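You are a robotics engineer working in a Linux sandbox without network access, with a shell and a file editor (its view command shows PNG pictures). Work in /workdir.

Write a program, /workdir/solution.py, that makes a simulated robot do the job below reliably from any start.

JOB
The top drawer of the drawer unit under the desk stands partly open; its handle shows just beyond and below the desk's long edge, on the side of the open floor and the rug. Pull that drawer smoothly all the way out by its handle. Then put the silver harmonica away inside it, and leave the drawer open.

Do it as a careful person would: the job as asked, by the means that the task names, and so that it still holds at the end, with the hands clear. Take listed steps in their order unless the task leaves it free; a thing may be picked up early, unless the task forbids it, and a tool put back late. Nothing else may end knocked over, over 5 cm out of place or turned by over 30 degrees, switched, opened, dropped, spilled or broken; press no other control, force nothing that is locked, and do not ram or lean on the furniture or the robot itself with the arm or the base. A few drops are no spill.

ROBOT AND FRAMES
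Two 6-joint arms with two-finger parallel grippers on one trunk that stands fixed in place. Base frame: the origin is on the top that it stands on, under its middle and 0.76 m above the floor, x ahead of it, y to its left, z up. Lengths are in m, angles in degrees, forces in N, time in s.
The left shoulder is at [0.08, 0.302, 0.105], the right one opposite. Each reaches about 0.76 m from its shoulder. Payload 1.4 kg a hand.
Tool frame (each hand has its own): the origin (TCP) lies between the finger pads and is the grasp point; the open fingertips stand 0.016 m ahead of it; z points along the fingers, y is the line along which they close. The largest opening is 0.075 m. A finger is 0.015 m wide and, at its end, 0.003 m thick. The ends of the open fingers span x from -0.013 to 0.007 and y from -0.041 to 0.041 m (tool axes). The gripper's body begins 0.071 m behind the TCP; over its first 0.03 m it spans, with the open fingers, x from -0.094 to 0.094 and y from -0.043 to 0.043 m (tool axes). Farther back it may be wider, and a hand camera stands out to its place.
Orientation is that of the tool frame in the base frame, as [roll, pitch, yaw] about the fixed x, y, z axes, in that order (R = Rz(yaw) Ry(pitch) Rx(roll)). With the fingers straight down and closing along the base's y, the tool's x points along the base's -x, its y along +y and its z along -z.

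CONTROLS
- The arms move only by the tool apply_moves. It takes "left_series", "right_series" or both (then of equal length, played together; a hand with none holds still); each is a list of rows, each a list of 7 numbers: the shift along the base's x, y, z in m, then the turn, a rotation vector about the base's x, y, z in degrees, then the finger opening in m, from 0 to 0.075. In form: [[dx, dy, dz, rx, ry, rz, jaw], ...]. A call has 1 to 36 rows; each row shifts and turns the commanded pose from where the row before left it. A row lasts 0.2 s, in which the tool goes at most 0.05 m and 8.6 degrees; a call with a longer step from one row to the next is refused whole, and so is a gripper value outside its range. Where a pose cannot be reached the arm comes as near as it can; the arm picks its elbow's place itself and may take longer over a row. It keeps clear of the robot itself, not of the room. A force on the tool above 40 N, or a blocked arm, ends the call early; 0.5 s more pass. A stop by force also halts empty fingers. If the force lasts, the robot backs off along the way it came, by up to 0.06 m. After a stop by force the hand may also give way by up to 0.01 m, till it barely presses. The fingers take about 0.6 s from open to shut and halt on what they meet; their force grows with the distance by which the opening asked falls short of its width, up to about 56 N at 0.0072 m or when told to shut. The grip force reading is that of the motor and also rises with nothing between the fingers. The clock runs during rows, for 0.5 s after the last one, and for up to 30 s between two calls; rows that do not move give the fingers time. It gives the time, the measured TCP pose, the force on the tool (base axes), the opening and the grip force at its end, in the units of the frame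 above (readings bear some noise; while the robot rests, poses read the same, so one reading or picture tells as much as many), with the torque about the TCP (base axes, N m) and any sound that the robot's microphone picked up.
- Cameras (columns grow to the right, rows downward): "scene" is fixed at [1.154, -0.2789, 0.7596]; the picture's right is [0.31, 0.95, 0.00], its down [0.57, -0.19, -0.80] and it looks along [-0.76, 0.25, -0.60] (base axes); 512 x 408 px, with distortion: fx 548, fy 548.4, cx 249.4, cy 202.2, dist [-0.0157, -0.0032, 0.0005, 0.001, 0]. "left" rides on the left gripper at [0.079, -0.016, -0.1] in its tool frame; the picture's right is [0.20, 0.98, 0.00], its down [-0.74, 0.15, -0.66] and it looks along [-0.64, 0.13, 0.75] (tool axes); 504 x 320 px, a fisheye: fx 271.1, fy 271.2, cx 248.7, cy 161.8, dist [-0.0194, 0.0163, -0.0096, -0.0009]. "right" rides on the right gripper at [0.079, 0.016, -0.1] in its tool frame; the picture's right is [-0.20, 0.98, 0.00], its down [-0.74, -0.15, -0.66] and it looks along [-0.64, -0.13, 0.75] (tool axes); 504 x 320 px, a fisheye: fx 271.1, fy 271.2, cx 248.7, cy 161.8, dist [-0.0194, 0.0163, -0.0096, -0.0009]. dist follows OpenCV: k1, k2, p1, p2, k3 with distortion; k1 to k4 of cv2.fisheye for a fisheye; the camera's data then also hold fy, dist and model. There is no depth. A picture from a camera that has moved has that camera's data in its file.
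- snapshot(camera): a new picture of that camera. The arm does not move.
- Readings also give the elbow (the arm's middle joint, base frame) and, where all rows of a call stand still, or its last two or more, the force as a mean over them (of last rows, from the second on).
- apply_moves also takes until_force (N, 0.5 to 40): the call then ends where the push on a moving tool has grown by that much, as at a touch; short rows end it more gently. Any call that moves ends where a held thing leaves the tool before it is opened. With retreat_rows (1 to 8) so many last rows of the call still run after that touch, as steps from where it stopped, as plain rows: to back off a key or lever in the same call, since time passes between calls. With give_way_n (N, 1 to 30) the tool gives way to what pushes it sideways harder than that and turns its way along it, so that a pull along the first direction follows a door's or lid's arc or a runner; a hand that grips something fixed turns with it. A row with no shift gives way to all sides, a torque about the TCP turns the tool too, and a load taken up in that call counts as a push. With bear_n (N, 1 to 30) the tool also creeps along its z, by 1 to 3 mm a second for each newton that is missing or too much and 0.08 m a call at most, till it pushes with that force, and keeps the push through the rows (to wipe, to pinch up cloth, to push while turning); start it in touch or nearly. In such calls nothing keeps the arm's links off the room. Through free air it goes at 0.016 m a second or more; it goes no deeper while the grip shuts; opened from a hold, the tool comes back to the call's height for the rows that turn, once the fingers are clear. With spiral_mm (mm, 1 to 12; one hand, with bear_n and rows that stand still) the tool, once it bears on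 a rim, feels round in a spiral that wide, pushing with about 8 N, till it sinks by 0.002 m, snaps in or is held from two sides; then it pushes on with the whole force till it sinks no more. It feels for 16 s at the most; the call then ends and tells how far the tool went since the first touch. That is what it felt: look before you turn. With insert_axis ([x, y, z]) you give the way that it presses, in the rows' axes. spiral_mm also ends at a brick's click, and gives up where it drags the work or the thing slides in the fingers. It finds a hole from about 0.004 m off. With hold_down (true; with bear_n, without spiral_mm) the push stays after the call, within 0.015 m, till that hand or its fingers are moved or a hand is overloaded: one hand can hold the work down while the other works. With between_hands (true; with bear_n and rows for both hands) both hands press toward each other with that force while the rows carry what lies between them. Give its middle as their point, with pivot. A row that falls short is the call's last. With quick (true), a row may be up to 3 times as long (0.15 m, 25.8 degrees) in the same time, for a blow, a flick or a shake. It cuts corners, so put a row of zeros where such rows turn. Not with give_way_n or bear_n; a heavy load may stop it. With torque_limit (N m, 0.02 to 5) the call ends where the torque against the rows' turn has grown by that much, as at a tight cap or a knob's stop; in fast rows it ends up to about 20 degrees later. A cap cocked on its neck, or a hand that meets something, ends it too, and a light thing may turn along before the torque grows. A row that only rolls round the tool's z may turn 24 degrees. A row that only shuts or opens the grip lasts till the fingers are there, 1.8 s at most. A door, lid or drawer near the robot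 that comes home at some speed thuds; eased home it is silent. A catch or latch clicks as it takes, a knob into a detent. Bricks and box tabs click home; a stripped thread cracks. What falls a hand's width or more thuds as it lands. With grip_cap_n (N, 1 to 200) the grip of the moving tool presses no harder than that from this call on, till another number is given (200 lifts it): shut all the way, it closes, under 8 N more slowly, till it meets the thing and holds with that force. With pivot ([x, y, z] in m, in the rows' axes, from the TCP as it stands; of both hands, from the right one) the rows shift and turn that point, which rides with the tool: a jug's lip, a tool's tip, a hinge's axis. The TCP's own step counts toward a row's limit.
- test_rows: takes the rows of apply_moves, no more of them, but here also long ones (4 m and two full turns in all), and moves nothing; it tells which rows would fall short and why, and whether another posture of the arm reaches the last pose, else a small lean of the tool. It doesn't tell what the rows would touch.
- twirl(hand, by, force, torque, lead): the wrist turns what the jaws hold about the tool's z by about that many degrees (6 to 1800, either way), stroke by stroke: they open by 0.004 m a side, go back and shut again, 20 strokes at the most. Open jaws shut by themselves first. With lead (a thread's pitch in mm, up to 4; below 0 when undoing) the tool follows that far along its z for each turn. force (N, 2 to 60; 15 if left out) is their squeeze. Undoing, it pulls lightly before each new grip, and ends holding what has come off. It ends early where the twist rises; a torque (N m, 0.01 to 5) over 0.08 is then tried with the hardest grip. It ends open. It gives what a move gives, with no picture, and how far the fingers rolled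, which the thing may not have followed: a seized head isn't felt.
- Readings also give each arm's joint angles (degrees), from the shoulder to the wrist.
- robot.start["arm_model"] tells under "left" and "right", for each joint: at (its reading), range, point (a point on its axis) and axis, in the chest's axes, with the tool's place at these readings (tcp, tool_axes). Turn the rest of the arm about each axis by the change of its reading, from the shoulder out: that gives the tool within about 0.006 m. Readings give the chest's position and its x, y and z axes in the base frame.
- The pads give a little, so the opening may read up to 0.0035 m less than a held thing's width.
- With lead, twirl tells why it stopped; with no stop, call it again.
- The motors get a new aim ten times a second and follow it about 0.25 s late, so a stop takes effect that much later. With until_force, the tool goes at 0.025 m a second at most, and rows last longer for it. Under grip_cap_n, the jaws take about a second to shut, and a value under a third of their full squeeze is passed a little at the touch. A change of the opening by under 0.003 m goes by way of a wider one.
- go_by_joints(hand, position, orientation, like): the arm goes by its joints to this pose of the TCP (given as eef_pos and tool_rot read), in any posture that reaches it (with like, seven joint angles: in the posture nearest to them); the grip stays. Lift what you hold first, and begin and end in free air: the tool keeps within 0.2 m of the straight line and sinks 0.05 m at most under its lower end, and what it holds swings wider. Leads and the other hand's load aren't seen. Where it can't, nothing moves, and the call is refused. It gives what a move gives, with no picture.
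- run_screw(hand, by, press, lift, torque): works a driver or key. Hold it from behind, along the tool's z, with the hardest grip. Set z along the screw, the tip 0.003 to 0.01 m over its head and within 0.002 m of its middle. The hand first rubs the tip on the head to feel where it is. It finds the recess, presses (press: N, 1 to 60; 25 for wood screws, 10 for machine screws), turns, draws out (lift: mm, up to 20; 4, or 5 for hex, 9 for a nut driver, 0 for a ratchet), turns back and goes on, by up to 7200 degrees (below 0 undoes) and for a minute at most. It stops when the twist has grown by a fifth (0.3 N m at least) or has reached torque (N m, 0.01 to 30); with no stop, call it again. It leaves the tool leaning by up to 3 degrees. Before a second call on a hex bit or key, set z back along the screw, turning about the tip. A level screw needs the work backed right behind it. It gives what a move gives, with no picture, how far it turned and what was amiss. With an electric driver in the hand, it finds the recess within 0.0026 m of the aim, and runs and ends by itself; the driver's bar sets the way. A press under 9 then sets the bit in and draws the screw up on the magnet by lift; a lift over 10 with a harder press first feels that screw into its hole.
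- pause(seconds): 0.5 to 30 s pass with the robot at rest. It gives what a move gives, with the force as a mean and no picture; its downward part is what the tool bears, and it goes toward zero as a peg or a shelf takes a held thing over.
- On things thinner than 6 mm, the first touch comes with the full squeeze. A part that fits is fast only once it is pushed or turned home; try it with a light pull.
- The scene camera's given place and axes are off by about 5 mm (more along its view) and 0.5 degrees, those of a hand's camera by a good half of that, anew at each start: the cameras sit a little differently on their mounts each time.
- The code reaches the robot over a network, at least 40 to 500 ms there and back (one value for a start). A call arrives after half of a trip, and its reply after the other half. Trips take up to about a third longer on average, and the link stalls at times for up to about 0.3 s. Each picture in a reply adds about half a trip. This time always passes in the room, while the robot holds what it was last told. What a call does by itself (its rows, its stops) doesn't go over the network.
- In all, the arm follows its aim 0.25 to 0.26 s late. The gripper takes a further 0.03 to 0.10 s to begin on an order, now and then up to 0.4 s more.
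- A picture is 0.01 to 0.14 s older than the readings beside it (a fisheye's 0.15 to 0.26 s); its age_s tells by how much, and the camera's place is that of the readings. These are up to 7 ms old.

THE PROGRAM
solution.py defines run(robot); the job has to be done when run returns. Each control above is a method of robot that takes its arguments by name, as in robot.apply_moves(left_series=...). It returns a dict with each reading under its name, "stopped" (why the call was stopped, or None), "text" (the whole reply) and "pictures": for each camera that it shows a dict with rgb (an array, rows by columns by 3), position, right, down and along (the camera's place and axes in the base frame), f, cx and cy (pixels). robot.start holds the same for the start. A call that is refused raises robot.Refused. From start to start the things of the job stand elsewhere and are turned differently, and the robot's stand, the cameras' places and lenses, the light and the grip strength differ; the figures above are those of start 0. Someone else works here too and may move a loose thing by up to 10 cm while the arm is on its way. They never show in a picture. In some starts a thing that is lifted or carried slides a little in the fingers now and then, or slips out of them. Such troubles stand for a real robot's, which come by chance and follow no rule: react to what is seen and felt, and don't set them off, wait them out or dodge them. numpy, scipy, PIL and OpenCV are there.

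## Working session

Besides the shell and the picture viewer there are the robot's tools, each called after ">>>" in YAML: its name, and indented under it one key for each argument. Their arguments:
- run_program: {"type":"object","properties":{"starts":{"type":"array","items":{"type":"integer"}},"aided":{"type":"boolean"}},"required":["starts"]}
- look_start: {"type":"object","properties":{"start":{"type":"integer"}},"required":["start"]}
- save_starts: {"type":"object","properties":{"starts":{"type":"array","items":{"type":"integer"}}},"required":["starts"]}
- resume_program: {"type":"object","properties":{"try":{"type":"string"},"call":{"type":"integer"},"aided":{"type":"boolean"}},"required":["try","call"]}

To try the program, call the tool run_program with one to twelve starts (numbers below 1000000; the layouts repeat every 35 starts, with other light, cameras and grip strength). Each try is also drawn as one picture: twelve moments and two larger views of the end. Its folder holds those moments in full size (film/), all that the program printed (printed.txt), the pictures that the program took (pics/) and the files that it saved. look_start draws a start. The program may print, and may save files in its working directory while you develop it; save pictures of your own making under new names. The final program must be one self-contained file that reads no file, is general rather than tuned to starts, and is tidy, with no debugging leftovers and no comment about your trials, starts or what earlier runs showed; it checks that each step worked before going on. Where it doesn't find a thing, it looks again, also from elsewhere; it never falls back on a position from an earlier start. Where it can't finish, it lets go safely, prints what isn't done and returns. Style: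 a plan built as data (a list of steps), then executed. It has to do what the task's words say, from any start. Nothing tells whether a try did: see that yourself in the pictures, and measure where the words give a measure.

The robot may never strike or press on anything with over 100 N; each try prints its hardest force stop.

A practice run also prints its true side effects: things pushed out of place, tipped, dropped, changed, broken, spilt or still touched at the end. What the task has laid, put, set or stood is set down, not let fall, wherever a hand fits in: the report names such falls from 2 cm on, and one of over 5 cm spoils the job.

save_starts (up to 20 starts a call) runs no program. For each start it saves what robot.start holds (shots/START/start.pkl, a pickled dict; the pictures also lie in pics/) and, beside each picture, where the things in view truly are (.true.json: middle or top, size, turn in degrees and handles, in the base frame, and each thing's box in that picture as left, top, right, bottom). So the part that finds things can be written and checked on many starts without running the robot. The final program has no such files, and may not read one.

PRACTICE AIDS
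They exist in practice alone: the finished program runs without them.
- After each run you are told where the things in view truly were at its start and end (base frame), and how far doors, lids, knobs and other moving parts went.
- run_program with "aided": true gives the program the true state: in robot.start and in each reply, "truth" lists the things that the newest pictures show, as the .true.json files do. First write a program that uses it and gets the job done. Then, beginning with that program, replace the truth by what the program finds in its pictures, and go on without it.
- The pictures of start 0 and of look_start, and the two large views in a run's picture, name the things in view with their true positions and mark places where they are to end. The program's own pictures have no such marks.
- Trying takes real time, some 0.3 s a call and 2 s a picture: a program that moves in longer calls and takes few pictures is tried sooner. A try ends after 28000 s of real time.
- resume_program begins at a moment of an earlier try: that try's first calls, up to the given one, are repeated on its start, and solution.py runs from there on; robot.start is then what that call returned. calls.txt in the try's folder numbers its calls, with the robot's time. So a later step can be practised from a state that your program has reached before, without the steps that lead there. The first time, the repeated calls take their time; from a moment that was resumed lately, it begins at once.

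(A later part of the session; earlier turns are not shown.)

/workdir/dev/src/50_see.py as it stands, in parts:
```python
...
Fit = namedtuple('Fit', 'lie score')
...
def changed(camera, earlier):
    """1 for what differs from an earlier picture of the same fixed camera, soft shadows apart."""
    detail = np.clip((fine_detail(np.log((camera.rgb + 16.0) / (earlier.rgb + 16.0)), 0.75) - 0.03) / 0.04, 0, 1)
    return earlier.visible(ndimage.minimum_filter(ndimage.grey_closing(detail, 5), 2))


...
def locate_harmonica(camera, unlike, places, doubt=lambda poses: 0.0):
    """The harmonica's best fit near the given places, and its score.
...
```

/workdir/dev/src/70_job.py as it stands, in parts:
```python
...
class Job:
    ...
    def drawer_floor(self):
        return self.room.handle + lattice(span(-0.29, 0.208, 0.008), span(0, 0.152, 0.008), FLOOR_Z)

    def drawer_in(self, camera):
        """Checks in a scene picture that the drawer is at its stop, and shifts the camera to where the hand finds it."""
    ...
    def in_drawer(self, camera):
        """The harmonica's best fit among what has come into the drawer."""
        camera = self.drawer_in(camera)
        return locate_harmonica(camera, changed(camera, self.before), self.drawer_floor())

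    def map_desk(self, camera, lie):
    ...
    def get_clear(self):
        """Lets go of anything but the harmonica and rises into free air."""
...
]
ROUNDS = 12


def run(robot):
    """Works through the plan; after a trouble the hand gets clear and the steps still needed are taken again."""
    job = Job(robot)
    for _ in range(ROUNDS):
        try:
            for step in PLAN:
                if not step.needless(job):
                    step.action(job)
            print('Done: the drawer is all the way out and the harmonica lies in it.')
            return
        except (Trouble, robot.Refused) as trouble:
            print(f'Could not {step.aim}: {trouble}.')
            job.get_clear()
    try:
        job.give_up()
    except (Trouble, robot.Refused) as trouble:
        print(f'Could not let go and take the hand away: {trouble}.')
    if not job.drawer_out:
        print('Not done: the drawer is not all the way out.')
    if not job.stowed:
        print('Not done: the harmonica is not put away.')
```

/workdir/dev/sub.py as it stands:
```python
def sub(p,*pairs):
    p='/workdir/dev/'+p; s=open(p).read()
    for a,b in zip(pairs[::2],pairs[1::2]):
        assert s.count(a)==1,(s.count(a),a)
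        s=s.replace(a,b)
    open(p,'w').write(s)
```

```bash
cd /workdir; cat dev/src/00_head.py dev/src/10_geom.py dev/src/20_arm.py dev/src/30_motion.py
```

```text
"""Pull the top drawer all the way out by its handle, then put the harmonica away in it.

The scene camera gives rough places and the left hand's camera exact ones. The left arm does the
work; the right one only makes room. Lengths are in m, angles in degrees, forces in N.
"""
import copy
from collections import namedtuple

import cv2
import numpy as np
from scipy import ndimage
from scipy.sparse import coo_matrix
from scipy.sparse.csgraph import dijkstra
from scipy.spatial.transform import Rotation as Rot

# The harmonica: length, width, height.
HARMONICA = np.array([0.102, 0.028, 0.021])
RIM = 0.0073                            # from its comb's middle to the rim of either cover

# The drawer, measured from the middle of its handle's bar. It slides along the base's x.
BAR_RADIUS, BAR_HALF, POST_Y = 0.006, 0.083, 0.064
FRONT_X, FRONT_THICK, FRONT_HALF, FRONT_TOP, FRONT_BOTTOM = -0.037, 0.016, 0.205, 0.055, -0.040
INSIDE_X, INSIDE_HALF, FLOOR_Z = -0.068, 0.165, -0.026
HANDLE_Z = -0.244                       # in the base frame
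DESK_EDGE_X = -0.15                     # the desk's edge is no nearer to the handle before the pull
DESK_CLUTTER, DRAWER_CLUTTER = 0.065, 0.025     # heights allowed for whatever else lies there


class Trouble(Exception):
    """A step did not work."""


# ---------------------------------------------------------------- geometry

X, Y, Z = np.eye(3)
DOWN = np.diag([-1.0, 1.0, -1.0])       # fingers straight down, closing along the base's y


def turn(axis, degrees):
    """Rotation matrices about a unit axis; the angle may be an array."""
    angle, cross = np.radians(degrees)[..., None, None], np.cross(np.eye(3), axis)
    return np.eye(3) + np.sin(angle) * cross + (1 - np.cos(angle)) * (cross @ cross)


def tool_axes(yaw, lean=0.0, side=0.0):
    """Fingers down, turned by yaw, leaning about the closing line and then sideways."""
    return turn(Z, yaw) @ turn(Y, lean) @ turn(X, side) @ DOWN


def rotation_between(a, b):
    """Rotation vector in degrees (base axes) that takes orientation a to b."""
    return Rot.from_matrix(b @ np.swapaxes(a, -1, -2)).as_rotvec(degrees=True)


def direction(yaw):
    return turn(Z, yaw)[..., 0]


def span(middle, half, step):
    return middle + step * np.arange(-round(half / step), round(half / step) + 1)


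def lattice(*axes):
    """All combinations of the values given for each coordinate."""
    return np.stack(np.meshgrid(*axes, indexing='ij'), -1).reshape(-1, len(axes)).astype(float)


def to_segment(points, a, b):
    d = b - a
    t = np.clip(((points - a) * d).sum(-1) / (d * d).sum(-1), 0, 1)
    return np.linalg.norm(points - a - t[..., None] * d, axis=-1)


def to_column(points, radius, top):
    """Distance to an upright cylinder that stands on the base's origin."""
    out = np.hypot(points[..., 0], points[..., 1]) - radius
    up = points[..., 2] - top
    return np.hypot(np.maximum(out, 0), np.maximum(up, 0)) + np.minimum(np.maximum(out, up), 0)


def to_box(points, low, high):
    d = np.maximum(np.asarray(low) - points, points - np.asarray(high))
    return np.linalg.norm(np.maximum(d, 0), axis=-1) + np.minimum(d.max(-1), 0)


# ---------------------------------------------------------------- the arm's model

TRUNK_FOOT = [(0.053, 0.052), (0.040, 0.095), (0.026, 0.125)]       # columns: radius, top
MAST = (np.array([0.008, 0.0, 0.1]), np.array([-0.23, 0.0, 0.7]), 0.018)      # ends and radius
ARM_FOOT = np.array([0.037, 0.107, 0.06])       # half sizes of the box that the arm keeps out of, round its foot
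ARM_FOOT_SLACK = 0.004                          # that box is mostly air
FINGER_BALL = 0.0125                            # balls up to this size belong to the fingers


def to_trunk(points):
    foot = [to_column(points, radius, top) for radius, top in TRUNK_FOOT]
    return np.min(foot + [to_segment(points, *MAST[:2]) - MAST[2]], 0)


def hand_balls(jaw):
    """Balls (x, y, z, radius in the tool frame) that cover the fingers, the gripper and its camera."""
    finger = [(0.002, 0.002, 0.012, 0.004), (-0.008, 0.002, 0.012, 0.004), (0.001, 0.003, 0.0, 0.006),
              (-0.016, 0.003, 0.0, 0.006), (0.0, 0.005, -0.018, 0.009), (-0.027, 0.005, -0.018, 0.009)]
    finger += [(x, 0.009, -0.038, 0.012) for x in (0.0, -0.022, -0.043)]
    finger += [(x, 0.012, -0.062, 0.015) for x in (0.0, -0.027, -0.054, -0.081)]
    balls = [(x, side * (y + jaw / 2), z, r) for x, y, z, r in finger for side in (-1, 1)]
    balls += [(x, y, -0.083, 0.018) for x in (-0.014, -0.046, -0.078) for y in (-0.04, 0.0, 0.04)]
    balls += [(-0.044, 0.0, z, 0.031) for z in (-0.11, -0.14, -0.17)] + [(-0.08, 0.0, -0.11, 0.02)]
    balls += [(0.0, -0.005, -0.122, 0.013), (0.03, -0.009, -0.118, 0.013), (0.06, -0.013, -0.114, 0.013),
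              (0.088, -0.018, -0.111, 0.021)]
    return np.array(balls)


class Arm:
    """Kinematics of one arm for whole arrays of postures."""
    JOINTS = [0, 1, 3, 4, 5, 6]

    def __init__(self, start, hand):
        model, chest = start['arm_model'][hand], np.array(start['chest position'])
        self.at = np.array(model['at'])[self.JOINTS]
        self.low, self.high = np.array(model['range'])[self.JOINTS].T
        self.points = np.array(model['point'])[self.JOINTS] + chest
        axes = np.array(model['axis'])[self.JOINTS]
        self.axes = axes / np.linalg.norm(axes, axis=1, keepdims=True)
        self.tcp = np.array(model['tcp']) + chest
        self.tool = Rot.from_matrix(np.array(model['tool_axes']).T).as_matrix()

    def forward(self, q):
        """TCP, tool axes, joint points and joint axes."""
        q = np.asarray(q, float)
        R, t = np.broadcast_to(np.eye(3), q.shape[:-1] + (3, 3)), np.zeros(q.shape[:-1] + (3,))
        points, axes = [], []
        for i, (point, axis) in enumerate(zip(self.points, self.axes)):
            points.append(R @ point + t)
            axes.append(R @ axis)
            R = R @ turn(axis, q[..., i] - self.at[i])
            t = points[-1] - R @ point
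        return R @ self.tcp + t, R @ self.tool, np.stack(points, -2), np.stack(axes, -2)

    def seed(self, p, R):
        """A posture with the arm turned towards the wrist and the hand rolled about right."""
        def heading(v):
            return np.degrees(np.arctan2(v[..., 1], v[..., 0]))
        wrist = p + R @ (self.tool.T @ (self.points[5] - self.tcp))
        towards = heading(wrist - self.points[0])
        q = np.tile([0.0, 30.0, 110.0, 40.0, 90.0, 0.0], p.shape[:-1] + (1,))
        q[..., 0] = towards * self.axes[0, 2]
        q[..., 5] = ((heading(R[..., 1]) - 90 - towards + 180) % 360 - 180) * np.sign(self.axes[5, 2])
        return np.clip(q, self.low, self.high)

    def inverse(self, p, R, near=None):
        """Postures for tool poses, and which of them are reached."""
        p = np.asarray(p, float)
        q = self.seed(p, R) if near is None else np.broadcast_to(near, p.shape[:-1] + (6,)).astype(float)
        for _ in range(25):
            tcp, tool, points, axes = self.forward(q)
            miss = np.concatenate([p - tcp, 0.2 * np.radians(rotation_between(tool, R))], -1)
            J = np.concatenate([np.cross(axes, tcp[..., None, :] - points), 0.2 * axes], -1)
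            step = np.degrees(np.linalg.solve(J @ np.swapaxes(J, -1, -2) + 2e-5 * np.eye(6), J @ miss[..., None])[..., 0])
            if np.abs(step).max() < 0.01:
                break
            q = q + step * np.minimum(1, 25 / (np.abs(step).max(-1, keepdims=True) + 1e-9))
        reached = (np.linalg.norm(miss, axis=-1) < 5e-4) & (self.margin(q) > 0)
        return q, reached

    def margin(self, q):
        """Degrees to the nearest joint limit."""
        return np.minimum(q - self.low, self.high - q).min(-1)

    def balls(self, q, local):
        """Centres and radii of the hand's balls and the wrist's, with the joint points and axes."""
        tcp, tool, points, axes = self.forward(q)
        hand = tcp[..., None, :] + local[:, :3] @ np.swapaxes(tool, -1, -2)
        pitch, motor, across = points[..., 3, :], points[..., 4, :], axes[..., 3, :]
        out = axes[..., 4, :] * np.sign(self.axes[4] @ (self.points[4] - self.points[3]))
        wrist = np.stack([motor + 0.008 * out, motor + 0.034 * out, (motor + pitch) / 2 + 0.02 * out,
                          pitch + 0.014 * across, pitch - 0.014 * across], -2)
        radii = np.r_[local[:, 3], 0.035, 0.036, 0.03, 0.037, 0.037]
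        return np.concatenate([hand, wrist], -2), radii, points, axes

    def gaps(self, q, local, room, at_work=False):
        """Each ball's gap to the robot's own body and to the room. At work the fingers may reach the surface.

        Gaps that are only roughly known, as those of the hand where it truly is, count less sharply."""
        centres, radii, points, axes = self.balls(q, local)
        shoulder, elbow, across = points[..., 1:2, :], points[..., 2:3, :], axes[..., 1:2, :]
        foot = self.points[0] * [1, 1, 0]
        known = [to_trunk(centres), to_segment(centres, shoulder, elbow) - 0.03,
                 to_segment(centres, shoulder - 0.014 * across, shoulder + 0.014 * across) - 0.043,
                 room.to_furniture(centres + 0.045 * at_work * (radii <= FINGER_BALL)[:, None] * Z)]
        share = np.r_[np.minimum(1 + local[:, 2] / 0.3, 1), np.full(len(radii) - len(local), 0.3)]
        truly = centres + share[:, None] * room.misreading
        rough = [to_trunk(truly)] + [clutter.distance(truly) for clutter in room.clutter.values()]
        air = to_box(centres, foot - ARM_FOOT, foot + ARM_FOOT) + ARM_FOOT_SLACK
        return np.min([np.min(known, 0) - radii, 0.012 + (np.min(rough, 0) - radii) / 2, 1.5 * (air - radii)], 0)

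    def clearance(self, q, local, room, at_work=False):
        return self.gaps(q, local, room, at_work).min(-1)

# ---------------------------------------------------------------- moving a hand

class Hand:
    """One arm of the robot. Free moves start from the measured pose, so errors do not add up."""

    def __init__(self, robot, side):
        self.robot, self.side, self.reading = robot, side, robot.start
        self.arm = Arm(robot.start, side)
        self.jaw = min(self.width, 0.075)

    @property
    def position(self):
        return np.array(self.reading[self.side + '_eef_pos'])

    @property
    def axes(self):
        return Rot.from_euler('xyz', self.reading[self.side + '_tool_rot'], degrees=True).as_matrix()

    @property
    def posture(self):
        return np.array(self.reading[self.side + '_joint angles'])[Arm.JOINTS]

    @property
    def width(self):
        return self.reading[self.side + '_grip_width']

    def rows(self, positions, axes):
        """Rows that lead through a list of poses."""
        steps = np.c_[np.diff(positions, axis=0), rotation_between(axes[:-1], axes[1:])]
        return np.c_[steps, np.full(len(steps), self.jaw)]

    def batches(self, rows):
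        return [{self.side + '_series': part.tolist()} for part in np.array_split(rows, -(-len(rows) // 36))]

    def play(self, rows, **options):
        """Runs rows; tells why they were stopped, or None."""
        for batch in self.batches(rows):
            self.reading = self.robot.apply_moves(**batch, **options)
            if self.reading['stopped']:
                return self.reading['stopped']
        return None

    def line(self, shift, spin, step):
        """Rows for a straight move that starts and ends gently."""
        shift, spin = np.asarray(shift, float), np.asarray(spin, float)
        share = eased(max(np.linalg.norm(shift) / step, np.linalg.norm(spin) / min(7.0, 300 * step)))
        return np.c_[np.diff(share)[:, None] * np.r_[shift, spin], np.full(len(share) - 1, self.jaw)]

    def shift(self, shift, spin=(0, 0, 0), step=0.015, **options):
        """Moves the commanded pose by this much, whatever the hand bears against."""
        return self.play(self.line(shift, spin, step), **options)

    def move(self, position, axes=None, step=0.015):
        """Goes straight to a pose through free air."""
        axes = self.axes if axes is None else axes
        for _ in range(3):
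            stopped = self.shift(position - self.position, rotation_between(self.axes, axes), step)
            if stopped:
                raise Trouble(f'the {self.side} arm was stopped ({stopped})')
            if np.linalg.norm(position - self.position) < 0.005:
                return
        if np.linalg.norm(position - self.position) > 0.012:
            raise Trouble(f'the {self.side} arm did not get to where it should')

    def set_jaw(self, width, force=None):
        self.jaw = width
        self.play(np.array([[0, 0, 0, 0, 0, 0, width]] * 3), **({'grip_cap_n': force} if force else {}))

    def look(self):
        return Camera(self.robot.snapshot(camera=self.side)['pictures'][self.side]).without(finger_bodies(self), 3)

    def route_rows(self, route, step):
        """Rows along a chain of postures."""
        fine = np.vstack([np.linspace(a, b, 40, endpoint=False) for a, b in zip(route, route[1:])] + [route[-1]])
        tcp, tool, _, _ = self.arm.forward(fine)
        effort = np.maximum(np.linalg.norm(np.diff(tcp, axis=0), axis=1) / step,
                            np.linalg.norm(rotation_between(tool[:-1], tool[1:]), axis=1) / min(7.0, 300 * step))
        done = np.r_[0, np.cumsum(effort + 1e-9)]
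        at = eased(done[-1]) * done[-1]
        tcp, tool, _, _ = self.arm.forward(np.stack([np.interp(at, done, joint) for joint in fine.T], -1))
        return self.rows(tcp, tool)

    def allows(self, rows):
        """Whether the robot's own check lets the arm follow these rows."""
        if len(rows) > 36:
            groups = np.array_split(rows, 36)
            spins = [Rot.from_rotvec(group[:, 3:6], degrees=True) for group in groups]
            rows = np.array([[*group[:, :3].sum(0), *chained(spin).as_rotvec(degrees=True), group[-1, 6]]
                             for group, spin in zip(groups, spins)])
        return 'fall short' not in self.robot.test_rows(**self.batches(rows)[0])['text']

    def travel(self, position, axes, room, grasp=None, step=0.02):
        """Goes to a pose round the robot's body and what is known of the room, with the harmonica if a grasp is given."""
        posture, reached = self.arm.inverse(position, axes)
        if not reached:
            raise Trouble('a pose is out of reach')
        balls = loaded_balls(grasp, HARMONICA[1]) if grasp else hand_balls(self.jaw)
        for route in routes(self.arm, self.posture, posture, balls, room, laden=bool(grasp)):
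            rows = self.route_rows(route, step)
            if self.allows(rows):
                stopped = self.play(rows)
                if stopped:
                    raise Trouble(f'the {self.side} arm was stopped ({stopped})')
                if np.linalg.norm(position - self.position) > 0.005:
                    self.move(position, axes)
                return
        raise Trouble('there is no clear way for the arm')


def eased(rows):
    """Shares of a move after each row: soft start, the full rate in the middle, soft end."""
    count = int(np.ceil(rows)) + 2
    rate = np.minimum(1, np.minimum(np.arange(count) + 1, count - np.arange(count)) / 3)
    return np.r_[0, np.cumsum(rate)] / rate.sum() if count > 4 else np.linspace(0, 1, count + 1)


def chained(turns):
    total = Rot.identity()
    for one in turns:
        total = one * total
    return total


# ---------------------------------------------------------------- planning

class Clutter:
    """Things of no known shape that lie in a level rectangle, from a mask over a camera's picture."""
    CELL = 0.004

    def __init__(self, camera, mask, low, high, height):
        self.corner, self.top = np.array(low[:2]), low[2] + height
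        xs, ys = np.arange(low[0], high[0], self.CELL), np.arange(low[1], high[1], self.CELL)
        taken = camera.sample(mask.astype(float), lattice(xs, ys, low[2])).reshape(len(xs), -1) > 0.5
        patches = ndimage.label(ndimage.binary_opening(taken, np.ones((2, 2))))[0]
        taken = (patches > 0) & (np.bincount(patches.ravel())[patches] >= 25)
        self.free = ndimage.distance_transform_edt(~taken) if taken.any() else np.full(taken.shape, np.inf)

    def distance(self, points):
        at = (points[..., :2] - self.corner) / self.CELL
        cell = np.clip(np.rint(at).astype(int), 0, np.array(self.free.shape) - 1)
        across = np.hypot(self.free[cell[..., 0], cell[..., 1]], np.linalg.norm(at - cell, axis=-1))
        return np.hypot(across * self.CELL, np.maximum(points[..., 2] - self.top, 0))


class Room:
    """What the left arm has to keep clear of."""

    def __init__(self):
        self.desk_edge, self.handle, self.clutter = np.inf, None, {}
        self.misreading = np.zeros(3)       # from where the fingertips are read to where they are

    def put_drawer(self, handle):
        self.desk_edge, self.handle = min(self.desk_edge, handle[0] + DESK_EDGE_X), np.array(handle)

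    def to_furniture(self, points):
        desk = to_box(points, (-2, -2, -0.05), (self.desk_edge, 2, 0.0))
        if self.handle is None:
            return desk
        outside = to_box(points - self.handle, (-1, -FRONT_HALF, -1), (0, FRONT_HALF, FRONT_TOP))
        inside = to_box(points - self.handle, (-2, -INSIDE_HALF, FLOOR_Z), (INSIDE_X, INSIDE_HALF, 1))
        return np.minimum(desk, np.maximum(outside, -inside))

    def exposure(self, points):
        """How far places near or past the desk's edge are off the drawer's middle, so that the floor is under them."""
        near_edge = np.clip((points[..., 0] - self.desk_edge + 0.1) / 0.06, 0, 1)
        return near_edge * np.maximum(np.abs(points[..., 1] - self.handle[1]) - 0.025, 0)


FOLDED = np.array([-20.0, 130.0, 68.0, 90.0])      # the middle joints with which the hand passes by the trunk
RANDOM = np.random.default_rng(0)


def routes(arm, start, goal, balls, room, laden):
    """Chains of postures from start to goal: the direct one if it is roomy, then those of random road maps.

    They keep low, and with a load over the desk and the drawer."""
    least = np.minimum(0.008, arm.gaps(np.array([start, goal]), balls, room).min(0) - 0.003)
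    scale = np.array([1, 1, 1, 0.8, 0.7, 0.45])

    def cost(a, b, checks):
        q = a[:, None] + np.linspace(0, 1, checks)[:, None] * (b - a)[:, None]
        gaps = arm.gaps(q, balls, room)
        tcp, tool, _, _ = arm.forward(q)
        risk = (np.maximum(0.024 - gaps.min(2), 0) / 0.0028) ** 2
        if laden:
            risk += (room.exposure(tcp) / 0.025) ** 2 + (np.maximum(tcp[..., 2] - 0.075, 0) / 0.03) ** 2
        burden = risk + 3 * (1 + tool[..., 2, 2]) + 5 * np.maximum(tcp[..., 2], 0)
        length = np.linalg.norm((b - a) * scale, axis=1) + 1e-3
        return np.where((gaps > least).all((1, 2)), length * (1 + burden.mean(1)), np.inf), risk.max(1)

    def cheapest(nodes, i, j, checks):
        """Cheapest chain from the first node to the last over the edges i-j."""
        parts = np.array_split(np.arange(len(i)), 1 + len(i) * checks // 8000)
        weights = np.concatenate([cost(nodes[i[part]], nodes[j[part]], checks)[0] for part in parts])
        free = np.isfinite(weights)
        graph = coo_matrix((weights[free] + 1, (i[free], j[free])), (len(nodes),) * 2)
        before = dijkstra(graph, False, len(nodes) - 1, return_predecessors=True)[1]
        chain = [0]
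        while before[chain[-1]] >= 0:
            chain.append(before[chain[-1]])
        return nodes[chain] if len(chain) > 1 else None

    if cost(start[None], goal[None], 60)[1][0] < 0.5:
        yield [start, goal]
    for _ in range(5):
        nodes = start + np.clip(RANDOM.uniform(-0.2, 1.2, (2500, 1)), 0, 1) * (goal - start)
        nodes[:, 1:5] += np.clip(RANDOM.uniform(-0.5, 1.5, (2500, 1)), 0, 1) * (FOLDED - nodes[:, 1:5])
        nodes += RANDOM.normal(0, (10, 6, 6, 8, 8, 25), (2500, 6)) * RANDOM.uniform(0.4, 2, (2500, 1))
        nodes = nodes[arm.margin(nodes) > 3]
        nodes = np.vstack([start, nodes[(arm.gaps(nodes, balls, room) > least + 0.005).all(1)][:600], goal])
        near = np.argsort(np.linalg.norm((nodes[:, None] - nodes) * scale, axis=-1), axis=1)[:, 1:11]
        pairs = np.unique(np.sort(np.c_[np.repeat(np.arange(len(nodes)), near.shape[1]), near.ravel()], axis=1), axis=0)
        chain = cheapest(nodes, *pairs.T, 8)
        if chain is not None:
            chain = np.vstack([np.linspace(a, b, 2, endpoint=False) for a, b in zip(chain, chain[1:])] + [goal])
            chain = cheapest(chain, *np.triu_indices(len(chain), 1), 40)
        if chain is not None:
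            yield list(chain)


# A way to take the harmonica: turned half round or not, askew, leaning, tipped sideways, off its
# middle; the way back from it, as a lean from straight up; and the room between it and either finger.
Grasp = namedtuple('Grasp', 'flip skew lean side offset back play')
Lie = namedtuple('Lie', 'place yaw')        # the middle of the harmonica's underside, and the heading of its length
HOVER = 0.06
TIP_HEIGHT = 0.003
FULL_PLAY, LEAST_PLAY = 0.015, 0.01
RELEASE_JAW = 0.048


def grasp_pose(grasp, lie):
    """TCP and tool axes for a grasp; the fields of either argument may be arrays."""
    axes = tool_axes(lie.yaw + grasp.flip + grasp.skew, grasp.lean, grasp.side)
    between_tips = lie.place + np.expand_dims(grasp.offset, -1) * direction(lie.yaw)
    tcp = between_tips - axes @ np.array([-0.003, 0, 0.012])
    lowest = (axes[..., 2, :] @ lattice((-0.013, 0.007), (-0.02, 0.02), 0.016).T).min(-1)
    tcp[..., 2] = lie.place[..., 2] + TIP_HEIGHT - lowest
    return tcp, axes


def way_back(grasp, lie):
    return -tool_axes(lie.yaw + grasp.flip + grasp.skew, grasp.back)[..., 2]


def opening(grasp):
    return HARMONICA[1] + 2 * grasp.play + 0.0005 * np.abs(grasp.skew)


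def grasp_gaps(arm, grasp, lie, room, heights):
    """Least clearance at these heights on the way down for each grasp; negative where it is out of reach."""
    tcp, axes = grasp_pose(grasp, lie)
    gaps, jaws = np.full(len(tcp), np.inf), opening(grasp)
    q = None
    for height in heights:
        q, reached = arm.inverse(tcp + height * way_back(grasp, lie), axes, q)
        usable = reached & (arm.margin(q) > 3) & (q[:, 2] > 25)
        gaps[~usable] = -1
        for jaw in np.unique(jaws[usable]):
            some = usable & (jaws == jaw)
            gaps[some] = np.minimum(gaps[some], arm.clearance(q[some], hand_balls(jaw), room, at_work=True))
    return gaps


def grasp_costs(arm, grasp, lie, room, heights):
    """Square, upright grasps at the middle with room to spare cost least."""
    gaps = grasp_gaps(arm, grasp, lie, room, heights)
    unsure = 0.0004 * np.maximum(-grasp.lean, 0)        # leaning that way, the hand's camera looks along the desk
    outermost = np.abs(grasp.offset) + HARMONICA[1] / 2 * np.abs(np.tan(np.radians(grasp.skew))) + unsure
    faults = [grasp.skew / 9, grasp.side / 6, np.maximum(grasp.lean / 26, -grasp.lean / 20), grasp.offset / 0.016, grasp.back / 40,
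              (FULL_PLAY - grasp.play) / 0.003, np.maximum(outermost - 0.034, 0) / 0.004, np.maximum(0.026 - gaps, 0) / 0.0045]
    return np.where(gaps > 0.002, np.square(faults).sum(0), np.inf)


def ranked_grasps(arm, lie, room, present=None, bonus=0.0):
    """The best grasps; the present one is kept unless another is better by more than its bonus."""
    table = lattice((0, 180), span(0, 32, 8), span(0, 44, 11), span(0, 14, 7), span(0, 0.04, 0.01), 0, LEAST_PLAY)
    table = table[np.argsort(grasp_costs(arm, Grasp(*table.T), lie, room, [0]))[:150]]
    table[:, 5] = table[:, 2] / 2
    table = (table[:, None] + lattice(0, 0, 0, 0, 0, (-20, 0, 20), (0, FULL_PLAY - LEAST_PLAY))).reshape(-1, 7)
    if present is not None:
        table = np.vstack([table, present])
    costs = grasp_costs(arm, Grasp(*table.T), lie, room, [0, HOVER / 2, HOVER])
    if present is not None:
        costs[-1] -= bonus
    return [Grasp(*table[i]) for i in np.argsort(costs)[:8] if np.isfinite(costs[i])]


def loaded_balls(grasp, jaw):
    """The hand's balls and those of the harmonica in it."""
    tcp, axes = grasp_pose(grasp, Lie(np.zeros(3), 0.0))
    along = lattice(span(0, 0.044, 0.022), 0, HARMONICA[2] / 2)
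    return np.vstack([hand_balls(jaw), np.c_[(along - tcp) @ axes, np.full(len(along), 0.012)]])


def way_down(grasp, lie, room, level):
    """Places of the TCP from over the drawer's middle line, at a level, down to a lie in the drawer; and the tool's axes."""
    tcp, axes = grasp_pose(grasp, lie)
    return np.where((True, False, False), tcp, (0, room.handle[1], level)), tcp + 0.035 * Z, tcp, axes


def best_spot(arm, grasp, room, posture, level):
    """The roomiest lie in the drawer that the hand reaches from a level."""
    table = lattice(span(-0.24, 0.105, 0.015), span(0, 0.12, 0.015), FLOOR_Z, np.arange(0, 360, 15))
    table[:, :3] += room.handle
    balls, q = loaded_balls(grasp, RELEASE_JAW), None
    cost = np.square((table[:, :2] - room.handle[:2] - (-0.24, 0)) / (0.1, 0.05)).sum(1)
    for share in (None, 0, 0.2, 0.45, 0.7, 1):
        high, low, tcp, axes = way_down(grasp, Lie(table[:, :3], table[:, 3]), room, level)
        q, reached = arm.inverse(tcp if share is None else low + share * (high - low), axes, q)
        crowding = (np.maximum(0.04 - arm.gaps(q, balls, room, at_work=True), 0) / 0.015) ** 2
        cost += np.where(reached & (q[:, 2] > 30), crowding.sum(1) + (np.maximum(20 - arm.margin(q), 0) / 8) ** 2, np.inf)
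        best = np.argsort(cost + np.abs(q[:, 5] - posture[5]) / 45)[:500]
        table, q, cost = table[best], q[best], cost[best]
    if not np.isfinite(cost[0]):
        raise Trouble('no place in the drawer is in reach')
    return Lie(table[0, :3], table[0, 3])
```

```bash
cd /workdir; cat dev/src/40_camera.py dev/src/50_see.py; cat dev/devrun.py dev/spy.py dev/sub.py dev/brief.py
```

```text
# ---------------------------------------------------------------- cameras

class Camera:
    """A picture with the place and lens that took it."""

    def __init__(self, picture):
        self.rgb = picture['rgb']
        self.position = np.array(picture['position'], float)
        self.axes = Rot.from_matrix(np.array([picture[k] for k in ('right', 'down', 'along')], float).T).as_matrix()
        self.focal = np.array([picture['f'], picture.get('fy', picture['f'])])
        self.centre = np.array([picture['cx'], picture['cy']])
        self.dist = np.array(picture['dist'], float)
        self.fisheye = picture['model'] == 'fisheye'
        self.hidden = np.zeros(self.rgb.shape[:2], bool)

    def project(self, points):
        x, y, z = np.moveaxis((np.asarray(points, float) - self.position) @ self.axes, -1, 0)
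        k = self.dist
        if self.fisheye:
            r = np.hypot(x, y) + 1e-12
            angle = np.minimum(np.arctan2(r, z), 1.3)
            gain = angle * np.polyval([*k[::-1], 1], angle ** 2) / r
            u, v = x * gain, y * gain
        else:
            x, y = np.clip(np.array([x, y]) / np.maximum(z, 1e-3), -1.2, 1.2)
            rr = x * x + y * y
            gain = 1 + rr * (k[0] + rr * (k[1] + rr * k[4]))
            u = x * gain + 2 * k[2] * x * y + k[3] * (rr + 2 * x * x)
            v = y * gain + k[2] * (rr + 2 * y * y) + 2 * k[3] * x * y
        return np.stack([u, v], -1) * self.focal + self.centre

    def sample(self, image, points):
        """The image's values at these places, NaN outside the picture."""
        uv = self.project(points)
        return ndimage.map_coordinates(image, [uv[..., 1], uv[..., 0]], order=1, cval=np.nan)

    def cover(self, bodies, margin=0):
        """The pixels that convex bodies, each given by its corners, take up."""
        mask = np.zeros(self.rgb.shape[:2], np.uint8)
        for corners in bodies:
            hull = cv2.convexHull(np.rint(self.project(corners)).astype(np.int32))
            cv2.fillConvexPoly(mask, hull, 1)
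        return ndimage.distance_transform_edt(mask == 0) <= margin if mask.any() else mask > 0

    def without(self, bodies, margin=0):
        """The same picture with what these bodies hide left out of account."""
        camera = copy.copy(self)
        camera.hidden = self.hidden | self.cover(bodies, margin)
        return camera

    def visible(self, image):
        return np.where(self.hidden, np.nan, image)

    def colours(self):
        return np.moveaxis(cv2.GaussianBlur(self.rgb.astype(np.float32), (0, 0), 0.8) + 6, -1, 0)


def rod(a, b, radius):
    """Corners round a cylinder."""
    u, v = np.linalg.svd([np.subtract(b, a)])[2][1:]
    angles = np.linspace(0, 2 * np.pi, 16, endpoint=False)[:, None]
    rim = radius * (np.cos(angles) * u + np.sin(angles) * v)
    return np.vstack([a + rim, b + rim])


def upright_bodies(arm):
    """The trunk and an arm's column."""
    foot = arm.points[0] * [1, 1, 0]
    return [rod(0 * Z, top * Z, radius) for radius, top in TRUNK_FOOT] + [rod(*MAST), rod(foot, foot + 0.07 * Z, 0.034)]


def foot_plate(arm):
    """The thin grey plate under an arm's column; things may lie on it."""
    return arm.points[0] * [1, 1, 0] + lattice((-0.036, 0.036), (-0.1, 0.1), 0)


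def fixed_bodies(arm):
    return upright_bodies(arm) + [foot_plate(arm)]


def finger_bodies(hand):
    """The fingers and the gripper's front."""
    bodies = [lattice((-0.094, 0.012), (-0.06, 0, 0.06), (-0.1, -0.071))]
    for side in (-1, 1):
        tip = lattice((-0.013, 0.007), (0, 0.003), 0.016)
        root = lattice((-0.094, -0.04, 0.012), (0, 0.028), -0.071)
        bodies.append((np.vstack([tip, root]) + hand.width / 2 * Y) * [1, side, 1])
    return [hand.position + body @ hand.axes.T for body in bodies]


def arm_bodies(hand):
    """The links and the gripper, seen from afar."""
    joints = hand.arm.forward(hand.posture)[2]
    knots = [joints[0] * [1, 1, 0.8], *joints[1:5], hand.position - hand.axes @ (0.044, 0, 0.09)]
    return [rod(a - 0.1 * (b - a), b + 0.1 * (b - a), 0.046) for a, b in zip(knots, knots[1:])] + finger_bodies(hand)


# ---------------------------------------------------------------- finding things

# Evidence for a thing: a feature image is read at groups of points that ride with the thing, and
# each group's mean counts with a weight. A point may have twins, whose readings `join` makes one.
Cue = namedtuple('Cue', 'feature points weight join', defaults=[None])
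Fit = namedtuple('Fit', 'lie score')


def evidence(camera, cues, poses, least_seen):
    """The weighted evidence for poses (x, y, z, yaw). A group counts in full once that share of it is in view."""
    turned = np.swapaxes(turn(Z, poses[:, 3]), 1, 2)
    total = np.zeros(len(poses))
    for cue in cues:
        values = camera.sample(cue.feature, poses[:, None, :3] + np.reshape(cue.points, (-1, 3)) @ turned)
        if cue.join:
            values = cue.join(*np.split(values, 2, axis=1))
        seen = np.maximum(np.isfinite(values).sum(1), least_seen * values.shape[1])
        total += cue.weight * np.nansum(values, 1) / seen
    return total


def best_pose(score, poses, steps):
    """The best of a coarse set of poses, refined in x, y and yaw, and its score."""
    values = np.concatenate([score(part) for part in np.array_split(poses, 1 + len(poses) // 2000)])
    poses = poses[np.argsort(-values)[:10]]
    around = lattice((-1, 0, 1), (-1, 0, 1), 0, (-1, 0, 1)) * (steps[0], steps[1], 0, steps[2])
    for scale in (0.6, 0.6, 0.3, 0.3, 0.15, 0.15):
        trials = poses[:, None] + scale * around
        values = score(trials.reshape(-1, 4)).reshape(len(poses), -1)
        poses = trials[np.arange(len(poses)), values.argmax(1)]
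    return poses[values.max(1).argmax()], values.max()


def mirrored(points):
    return np.vstack([points, points * [1, -1, 1]])


def silvery(camera):
    """1 for bare metal and the drawer's pale inside, 0 for the wooden floor and dark things."""
    red, _, blue = camera.colours()
    floor = np.percentile((blue / red)[red > np.median(red)], 12)
    return np.clip((blue - 1.12 * floor * red) / (1 - floor) / np.percentile(red, 75) / 0.6, 0, 1)


def locate_handle(camera, near=None):
    """The middle of the top drawer's bar, anywhere in front of the desk or near a place; None if it is not seen."""
    silver = camera.visible(silvery(camera))
    along, tips, post = span(0, 0.075, 0.006), (0.072, 0.076, 0.08), (-0.022, -0.018, -0.014)
    cues = [Cue(silver, lattice((-0.003, 0, 0.003), along, 0), 1.0),
            Cue(silver, lattice((0.012, 0.018), along, 0), -0.5),
            Cue(silver, lattice((-0.019, -0.013), span(0, 0.048, 0.006), 0), -0.7),
            Cue(silver, mirrored(lattice(0, tips, 0)), 0.2),
            Cue(silver, mirrored(lattice((-0.002, 0.002), (0.087, 0.092, 0.1), 0)), -0.3),
            Cue(silver, mirrored(lattice(post, span(POST_Y, 0.002, 0.002), 0)), 0.2),
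            Cue(silver, mirrored(lattice(post, (POST_Y - 0.01, POST_Y + 0.01), 0)), -0.2),
            Cue(silver, lattice((-0.13, -0.1, -0.075), span(0, 0.14, 0.035), 0.04), 0.6),
            Cue(silver, lattice(FRONT_X, span(0, 0.18, 0.03), (0.025, 0.04)), -0.6)]
    if near is None:
        poses = lattice(span(0.45, 0.25, 0.006), span(0.17, 0.3, 0.015), HANDLE_Z, 0)
    else:
        poses = lattice(span(near[0], 0.036, 0.003), span(near[1], 0.036, 0.006), HANDLE_Z, (-5, 0, 5))
    pose, score = best_pose(lambda trials: evidence(camera, cues, trials, 0.3), poses, (0.004, 0.008, 3))
    return pose[:3] if score > 0.9 else None


def tints(camera, surface):
    """How much redder and how much yellower each pixel is than a surface, given by points on it."""
    red, green, blue = np.log(camera.colours())
    on_surface = [camera.sample(camera.visible(tint), surface) for tint in (red - green, green - blue)]
    usual = [np.nanmedian(values) if np.isfinite(values).any() else 0.0 for values in on_surface]
    return red - green - usual[0], green - blue - usual[1]


def greyish(camera, desk):
    """1 for what is grey or olive on the reddish wood of the desk."""
    redder, yellower = tints(camera, desk)
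    grey = np.clip((0.7 * np.minimum(yellower, 0.02) - redder - 0.03) / 0.07, 0, 1)
    return grey * ~ndimage.binary_dilation(0.7 * yellower - redder > 0.42, iterations=3)


def fine_detail(colours, size):
    return np.abs(cv2.GaussianBlur(colours, (0, 0), size) - cv2.GaussianBlur(colours, (0, 0), 2 * size)).max(-1)


def sharp(camera, floor):
    """1 for what lies on the drawer's even floor: things have sharp edges, shadows have soft ones."""
    pixel = np.linalg.norm(floor.mean(0) - camera.position) / camera.focal[0]
    fine = max(0.001 / pixel, 0.6)
    detail = np.clip((fine_detail(np.log(camera.rgb + np.float32(12)), fine) - 0.015) / 0.025, 0, 1) * ~camera.hidden
    disc = cv2.getStructuringElement(cv2.MORPH_ELLIPSE, (int(0.012 / pixel) * 2 + 1,) * 2)
    return ndimage.minimum_filter(cv2.morphologyEx(detail, cv2.MORPH_CLOSE, disc), int(2 * fine) * 2 + 1)


def changed(camera, earlier):
    """1 for what differs from an earlier picture of the same fixed camera, soft shadows apart."""
    detail = np.clip((fine_detail(np.log((camera.rgb + 16.0) / (earlier.rgb + 16.0)), 0.75) - 0.03) / 0.04, 0, 1)
    return earlier.visible(ndimage.minimum_filter(ndimage.grey_closing(detail, 5), 2))


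def sides(beyond, z, along=0.0):
    """Points so far outside the harmonica's long sides."""
    return mirrored(lattice(span(along, 0.044, 0.008), HARMONICA[1] / 2 + beyond, z))


def ends(beyond, z):
    return lattice(np.array([-1, 1]) * (HARMONICA[0] / 2 + beyond), span(0, 0.008, 0.004), z)


def outline(beyond, z):
    return np.vstack([sides(beyond, z), ends(beyond, z)])


def contrast(a, b):
    return np.tanh(np.abs(a - b) / 0.5)


def flat_cues(camera, unlike):
    """Lying flat, the harmonica is a solid bar with sharp, straight edges and bare surface round it."""
    top, unlike = HARMONICA[2] - 0.003, camera.visible(unlike)
    light = camera.visible(np.log(camera.colours().mean(0)))
    detail = camera.visible(np.tanh(fine_detail(np.log(camera.rgb + np.float32(12)), 1.0) / 0.06))
    return [Cue(unlike, lattice(span(0, 0.045, 0.009), (-0.009, 0, 0.009), top), 0.8),
            Cue(unlike, lattice(span(0, 0.045, 0.015), (-0.009, 0.009), 0.003), 0.5),
            Cue(unlike, ends(-0.005, top), 0.35),
            Cue(unlike, [sides(0.006, top), sides(0.006, 0)], -0.5, np.fmin),
            Cue(unlike, [ends(0.006, top), ends(0.006, 0)], -0.3, np.fmin),
            Cue(unlike, [outline(0.015, top), outline(0.015, 0)], -0.4, np.fmin),
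            Cue(detail, outline(-0.001, top), 0.7),
            Cue(light, [sides(-0.003, top), sides(0.003, top)], 0.5, contrast),
            Cue(light, [sides(-0.003, 0.002), sides(0.003, 0.002)], 0.55, contrast),
            Cue(light, [sides(-0.003, top), sides(-0.008, top)], 0.3, contrast),
            Cue(light, [ends(-0.003, top), ends(0.003, top)], 0.35, contrast),
            Cue(light, [sides(-0.002, top, -0.003), sides(-0.002, top, 0.003)], -0.45, contrast),
            Cue(light, [outline(0.011, 0), outline(0.017, 0)], -0.4, contrast)]


def on_edge_cues(camera, unlike):
    """On edge, its covers mirror the desk, and only their rims show, as two stripes."""
    rim, along = HARMONICA[1] - 0.003, span(0, 0.04, 0.008)
    soft = camera.visible(ndimage.gaussian_filter(np.nan_to_num(unlike), 1.2))
    return [Cue(soft, [lattice(along, -RIM, rim), lattice(along, RIM, rim)], 3.1, np.minimum),
            Cue(soft, lattice(along, 0, rim), -2.0),
            Cue(soft, mirrored(lattice(along, (0.014, 0.02), rim)), -1.4),
            Cue(soft, mirrored(lattice((-0.046, 0.046), RIM, rim)), 0.4),
            Cue(soft, mirrored(lattice((-0.062, -0.055, 0.055, 0.062), RIM, rim)), -0.8)]


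def locate_harmonica(camera, unlike, places, doubt=lambda poses: 0.0):
    """The harmonica's best fit near the given places, and its score.

    `unlike` marks what is not the bare surface, and `doubt` tells what is taken off the score of poses."""
    yaws = np.arange(0, 180, 9)
    poses = np.c_[np.repeat(places, len(yaws), 0), np.tile(yaws, len(places))]
    fits = [best_pose(lambda trials: evidence(camera, cues, trials, 0.5) - doubt(trials), poses, (0.005, 0.005, 8))
            for cues in (flat_cues(camera, unlike), on_edge_cues(camera, unlike))]
    pose, score = max(fits, key=lambda fit: fit[1])
    return Fit(Lie(pose[:3], pose[3]), score)


def best_of(*fits):
    return max(fits, key=lambda fit: fit.score)


def harmonica_body(lie):
    return lie.place + (lattice((-0.5, 0.5), (-0.5, 0.5), (0, 1)) * HARMONICA) @ turn(Z, lie.yaw).T


def aligned(camera, grey, arm):
    """The scene camera with its pointing error taken out at the robot's own fixed parts."""
    parts = camera.cover(fixed_bodies(arm))
    near = camera.cover([lattice((-0.06, 0.13), (-0.08, 0.28), (0, 0.05))])
    pattern = np.where(parts, 1.0, -1.0 * ndimage.binary_dilation(parts, iterations=4)) * near
    fit = cv2.matchTemplate(np.pad(grey - 0.5, 14).astype(np.float32), pattern.astype(np.float32), cv2.TM_CCORR)
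    camera = copy.copy(camera)
    camera.centre = camera.centre + cv2.minMaxLoc(fit)[3] - 14
    return camera

import pickle, traceback
np.set_printoptions(precision=4,suppress=True,linewidth=200)
class Spy:
    def __init__(s,robot):
        s.r=robot; s.start=robot.start; s.Refused=robot.Refused; s.last=robot.start; s.n=0; s.tag='start'; s.truth={}; s.keep(robot.start)
    def keep(s,r):
        for t in r.get('truth',[]): s.truth[t['name']]=t
    def log(s,*a): open('log.txt','a').write(' '.join(str(round(float(x),4)) if isinstance(x,float) else str(x) for x in a)+'\n')
    def snapshot(s,camera):
        s.n+=1; r=s.r.snapshot(camera=camera); s.keep(r)
        pickle.dump(dict(tag=s.tag,cam=camera,pic=r['pictures'][camera],reading={k:v for k,v in s.last.items() if k not in('pictures','text','truth')},truth=dict(s.truth),seen=[t['name'] for t in r.get('truth',[])]),open(f's{s.n:03d}_{camera}.pkl','wb'))
        return r
    def apply_moves(s,**k):
        s.n+=1; r=s.r.apply_moves(**k); s.last=r; s.keep(r); h='left' if 'left_series' in k else 'right'
        rows=np.array(k[h+'_series'])
        open('moves.txt','a').write(f"{s.n} {s.tag} {h} t={r['time']} n={len(rows)} d={rows[:,:3].sum(0)} p={r[h+'_eef_pos']} F={r[h+'_wrist_force']} T={r[h+'_wrist_torque']} w={r[h+'_grip_width']} g={r[h+'_grip_force']} r={r[h+'_tool_rot']} q={r[h+'_joint angles']} {(r['stopped'] or '')[:60]}\n")
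        if r['stopped'] and 'as was asked' not in r['stopped']: s.log('  STOP',s.n,r['stopped'])
        return r
    def test_rows(s,**k):
        s.n+=1; r=s.r.test_rows(**k)
        if 'fall short' in r['text']: s.log('  TEST',r['text'][:30],r['text'][r['text'].find('('):][:110])
        return r
    def pause(s,**k):
        s.n+=1; r=s.r.pause(**k); s.last=r; return r

# ---- dev wrappers
real_run=run; SPY=[None]
def _wrap(obj,name,fmt):
    f=getattr(obj,name) if not isinstance(obj,dict) else obj[name]
    def g(*a,**k):
        r=f(*a,**k)
        try: SPY[0].log('  ',name,*fmt(r,*a,**k))
        except Exception as e: SPY[0].log('logerr',name,e)
        return r
    if isinstance(obj,dict): obj[name]=g
    else: setattr(obj,name,g)
def _tr(n): return SPY[0].truth.get(n)
def _mm(v): return np.round(1000*np.asarray(v)).astype(int)
_bp=best_pose; LAST=[0]
def best_pose(*a):
    r=_bp(*a); LAST[0]=r[1]; return r
def _h(r,c,near=None):
    t=_tr('top pedestal drawer')
    return ('fish' if c.fisheye else 'scene',SPY[0].n,None if r is None else _mm(r-(t['handles'][0] if t else 0))[:2],round(float(LAST[0]),2),t and t['handles'][0][0])
def _m(r,c,u,p,*a):
    t=_tr('harmonica') or dict(centre=[0,0,0],yaw=0)
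    return ('fish' if c.fisheye else 'scene',SPY[0].n,'z',round(float(p[0,2]),2),'err',_mm(r[0].place-t['centre'])[:2],round((r[0].yaw-t['yaw']+90)%180-90),'sc',round(float(r[1]),2),t['centre'],t['yaw'])
G=globals()
_wrap(G,'locate_handle',_h); _wrap(G,'locate_harmonica',_m)
_wrap(G,'best_spot',lambda r,arm,g,room,*a:(_mm(r.place-room.handle),r.yaw))
def _g(r,arm,lie,room,*a):
    if not r: return ('none',)
    g=Grasp(*np.array(r[0])[:,None]); return (np.array(r[0]),'gap',_mm(grasp_gaps(arm,g,lie,room,[0,.03,.06])))
_wrap(G,'ranked_grasps',_g)
_wrap(Job,'draw',lambda r,s,t:(_mm(r[0]),r[1],s.left.reading['left_tool_rot']))
_wrap(Job,'touch_down',lambda r,s,t,b,**k:(_mm(s.left.position-t),))
_wrap(Job,'check_hold',lambda r,s:(s.left.width,))
def _step(st):
    def act(job):
        SPY[0].tag=st.action.__name__; SPY[0].log(SPY[0].tag,SPY[0].n,SPY[0].last['time']); JOB[0]=job
        try: st.action(job)
        except Trouble as e:
            SPY[0].log('TROUBLE',str(e)[:100]); SPY[0].tag='trouble'; job.left.look(); raise
    return st._replace(action=act)
JOB=[None]
PLAN[:]=[_step(s) for s in PLAN]
def run(robot):
    SPY[0]=Spy(robot)
    try: real_run(SPY[0])
    except Exception: SPY[0].log(traceback.format_exc()[-900:]); print('CRASH')
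    SPY[0].log('END',SPY[0].last['time'])
    pickle.dump({k:vars(v) for k,v in JOB[0].room.clutter.items()},open('clutter.pk','wb'))
def sub(p,*pairs):
    p='/workdir/dev/'+p; s=open(p).read()
    for a,b in zip(pairs[::2],pairs[1::2]):
        assert s.count(a)==1,(s.count(a),a)
        s=s.replace(a,b)
    open(p,'w').write(s)
import sys,re,glob
for d in sys.argv[1:]:
  for f in sorted(glob.glob(f'/workdir/runs/{d}*/log.txt')):
    L=open(f).read().split('\n'); out=[]; on=False
    for l in L:
        if l.startswith('find_harmonica'): on=True
        l=re.sub(r'\s+',' ',l).strip()
        if not l or l.startswith('make_room') or (l.startswith('locate_handle') and 'None' not in l): continue
        if not on and not re.match('TROUBLE|STOP|TEST|draw|Trace|locate_handle',l): continue
        l=l.replace('locate_harmonica ','').replace('ranked_grasps','G').replace('z 0.0 ','').replace('touch_down','td').replace('check_hold','w').replace(', 0.011]',']').replace('. ',' ').replace('[ ','[').replace(' ]',']')
        l=re.sub(r'^(draw \S+ \S+).*',r'\1',l); l=re.sub(r'^([a-z_]+) (\d+) [\d.]+$',r'<\1 \2>',l)
        m=re.search(r' (\[[-\d., ]+\] -?[\d.]+)$',l)
        if m and 'err' in l:
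            t=m.group(1); l=l[:m.start()]+(' @'+t if t!=globals().get('last') else ''); last=t
        out.append(l[:130])
    print(f.split('/')[-2],':','; '.join(out).replace('; TROUBLE','\n   TROUBLE'))
```

```bash
cd /workdir/dev; cp -r src src_v3; python3 - <<'E'
from sub import sub
sub('src/70_job.py',
'''        """The harmonica's best fit among what has come into the drawer."""
        camera = self.drawer_in(camera)
        return locate_harmonica(camera, changed(camera, self.before), self.drawer_floor())
''','''        """The harmonica's best fit among what has come into the drawer. Nothing else does, so a weaker fit counts."""
        camera = self.drawer_in(camera)
        lie, score = locate_harmonica(camera, changed(camera, self.before), self.drawer_floor())
        return Fit(lie, score + 0.5)
''',
'''ROUNDS = 12
''','''TRIES = 5                               # so often one step may fail
''',
'''    job = Job(robot)
    for _ in range(ROUNDS):
        try:
''','''    job, failures = Job(robot), Counter()
    while max(failures.values(), default=0) < TRIES:
        try:
''',
'''            job.get_clear()
    try:
''','''            failures[step] += 1
            job.get_clear()
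    try:
''')
sub('src/00_head.py','from collections import namedtuple','from collections import Counter, namedtuple')
E
sh mk.sh devrun.py spy.py; echo ok
```

```text
ok
```

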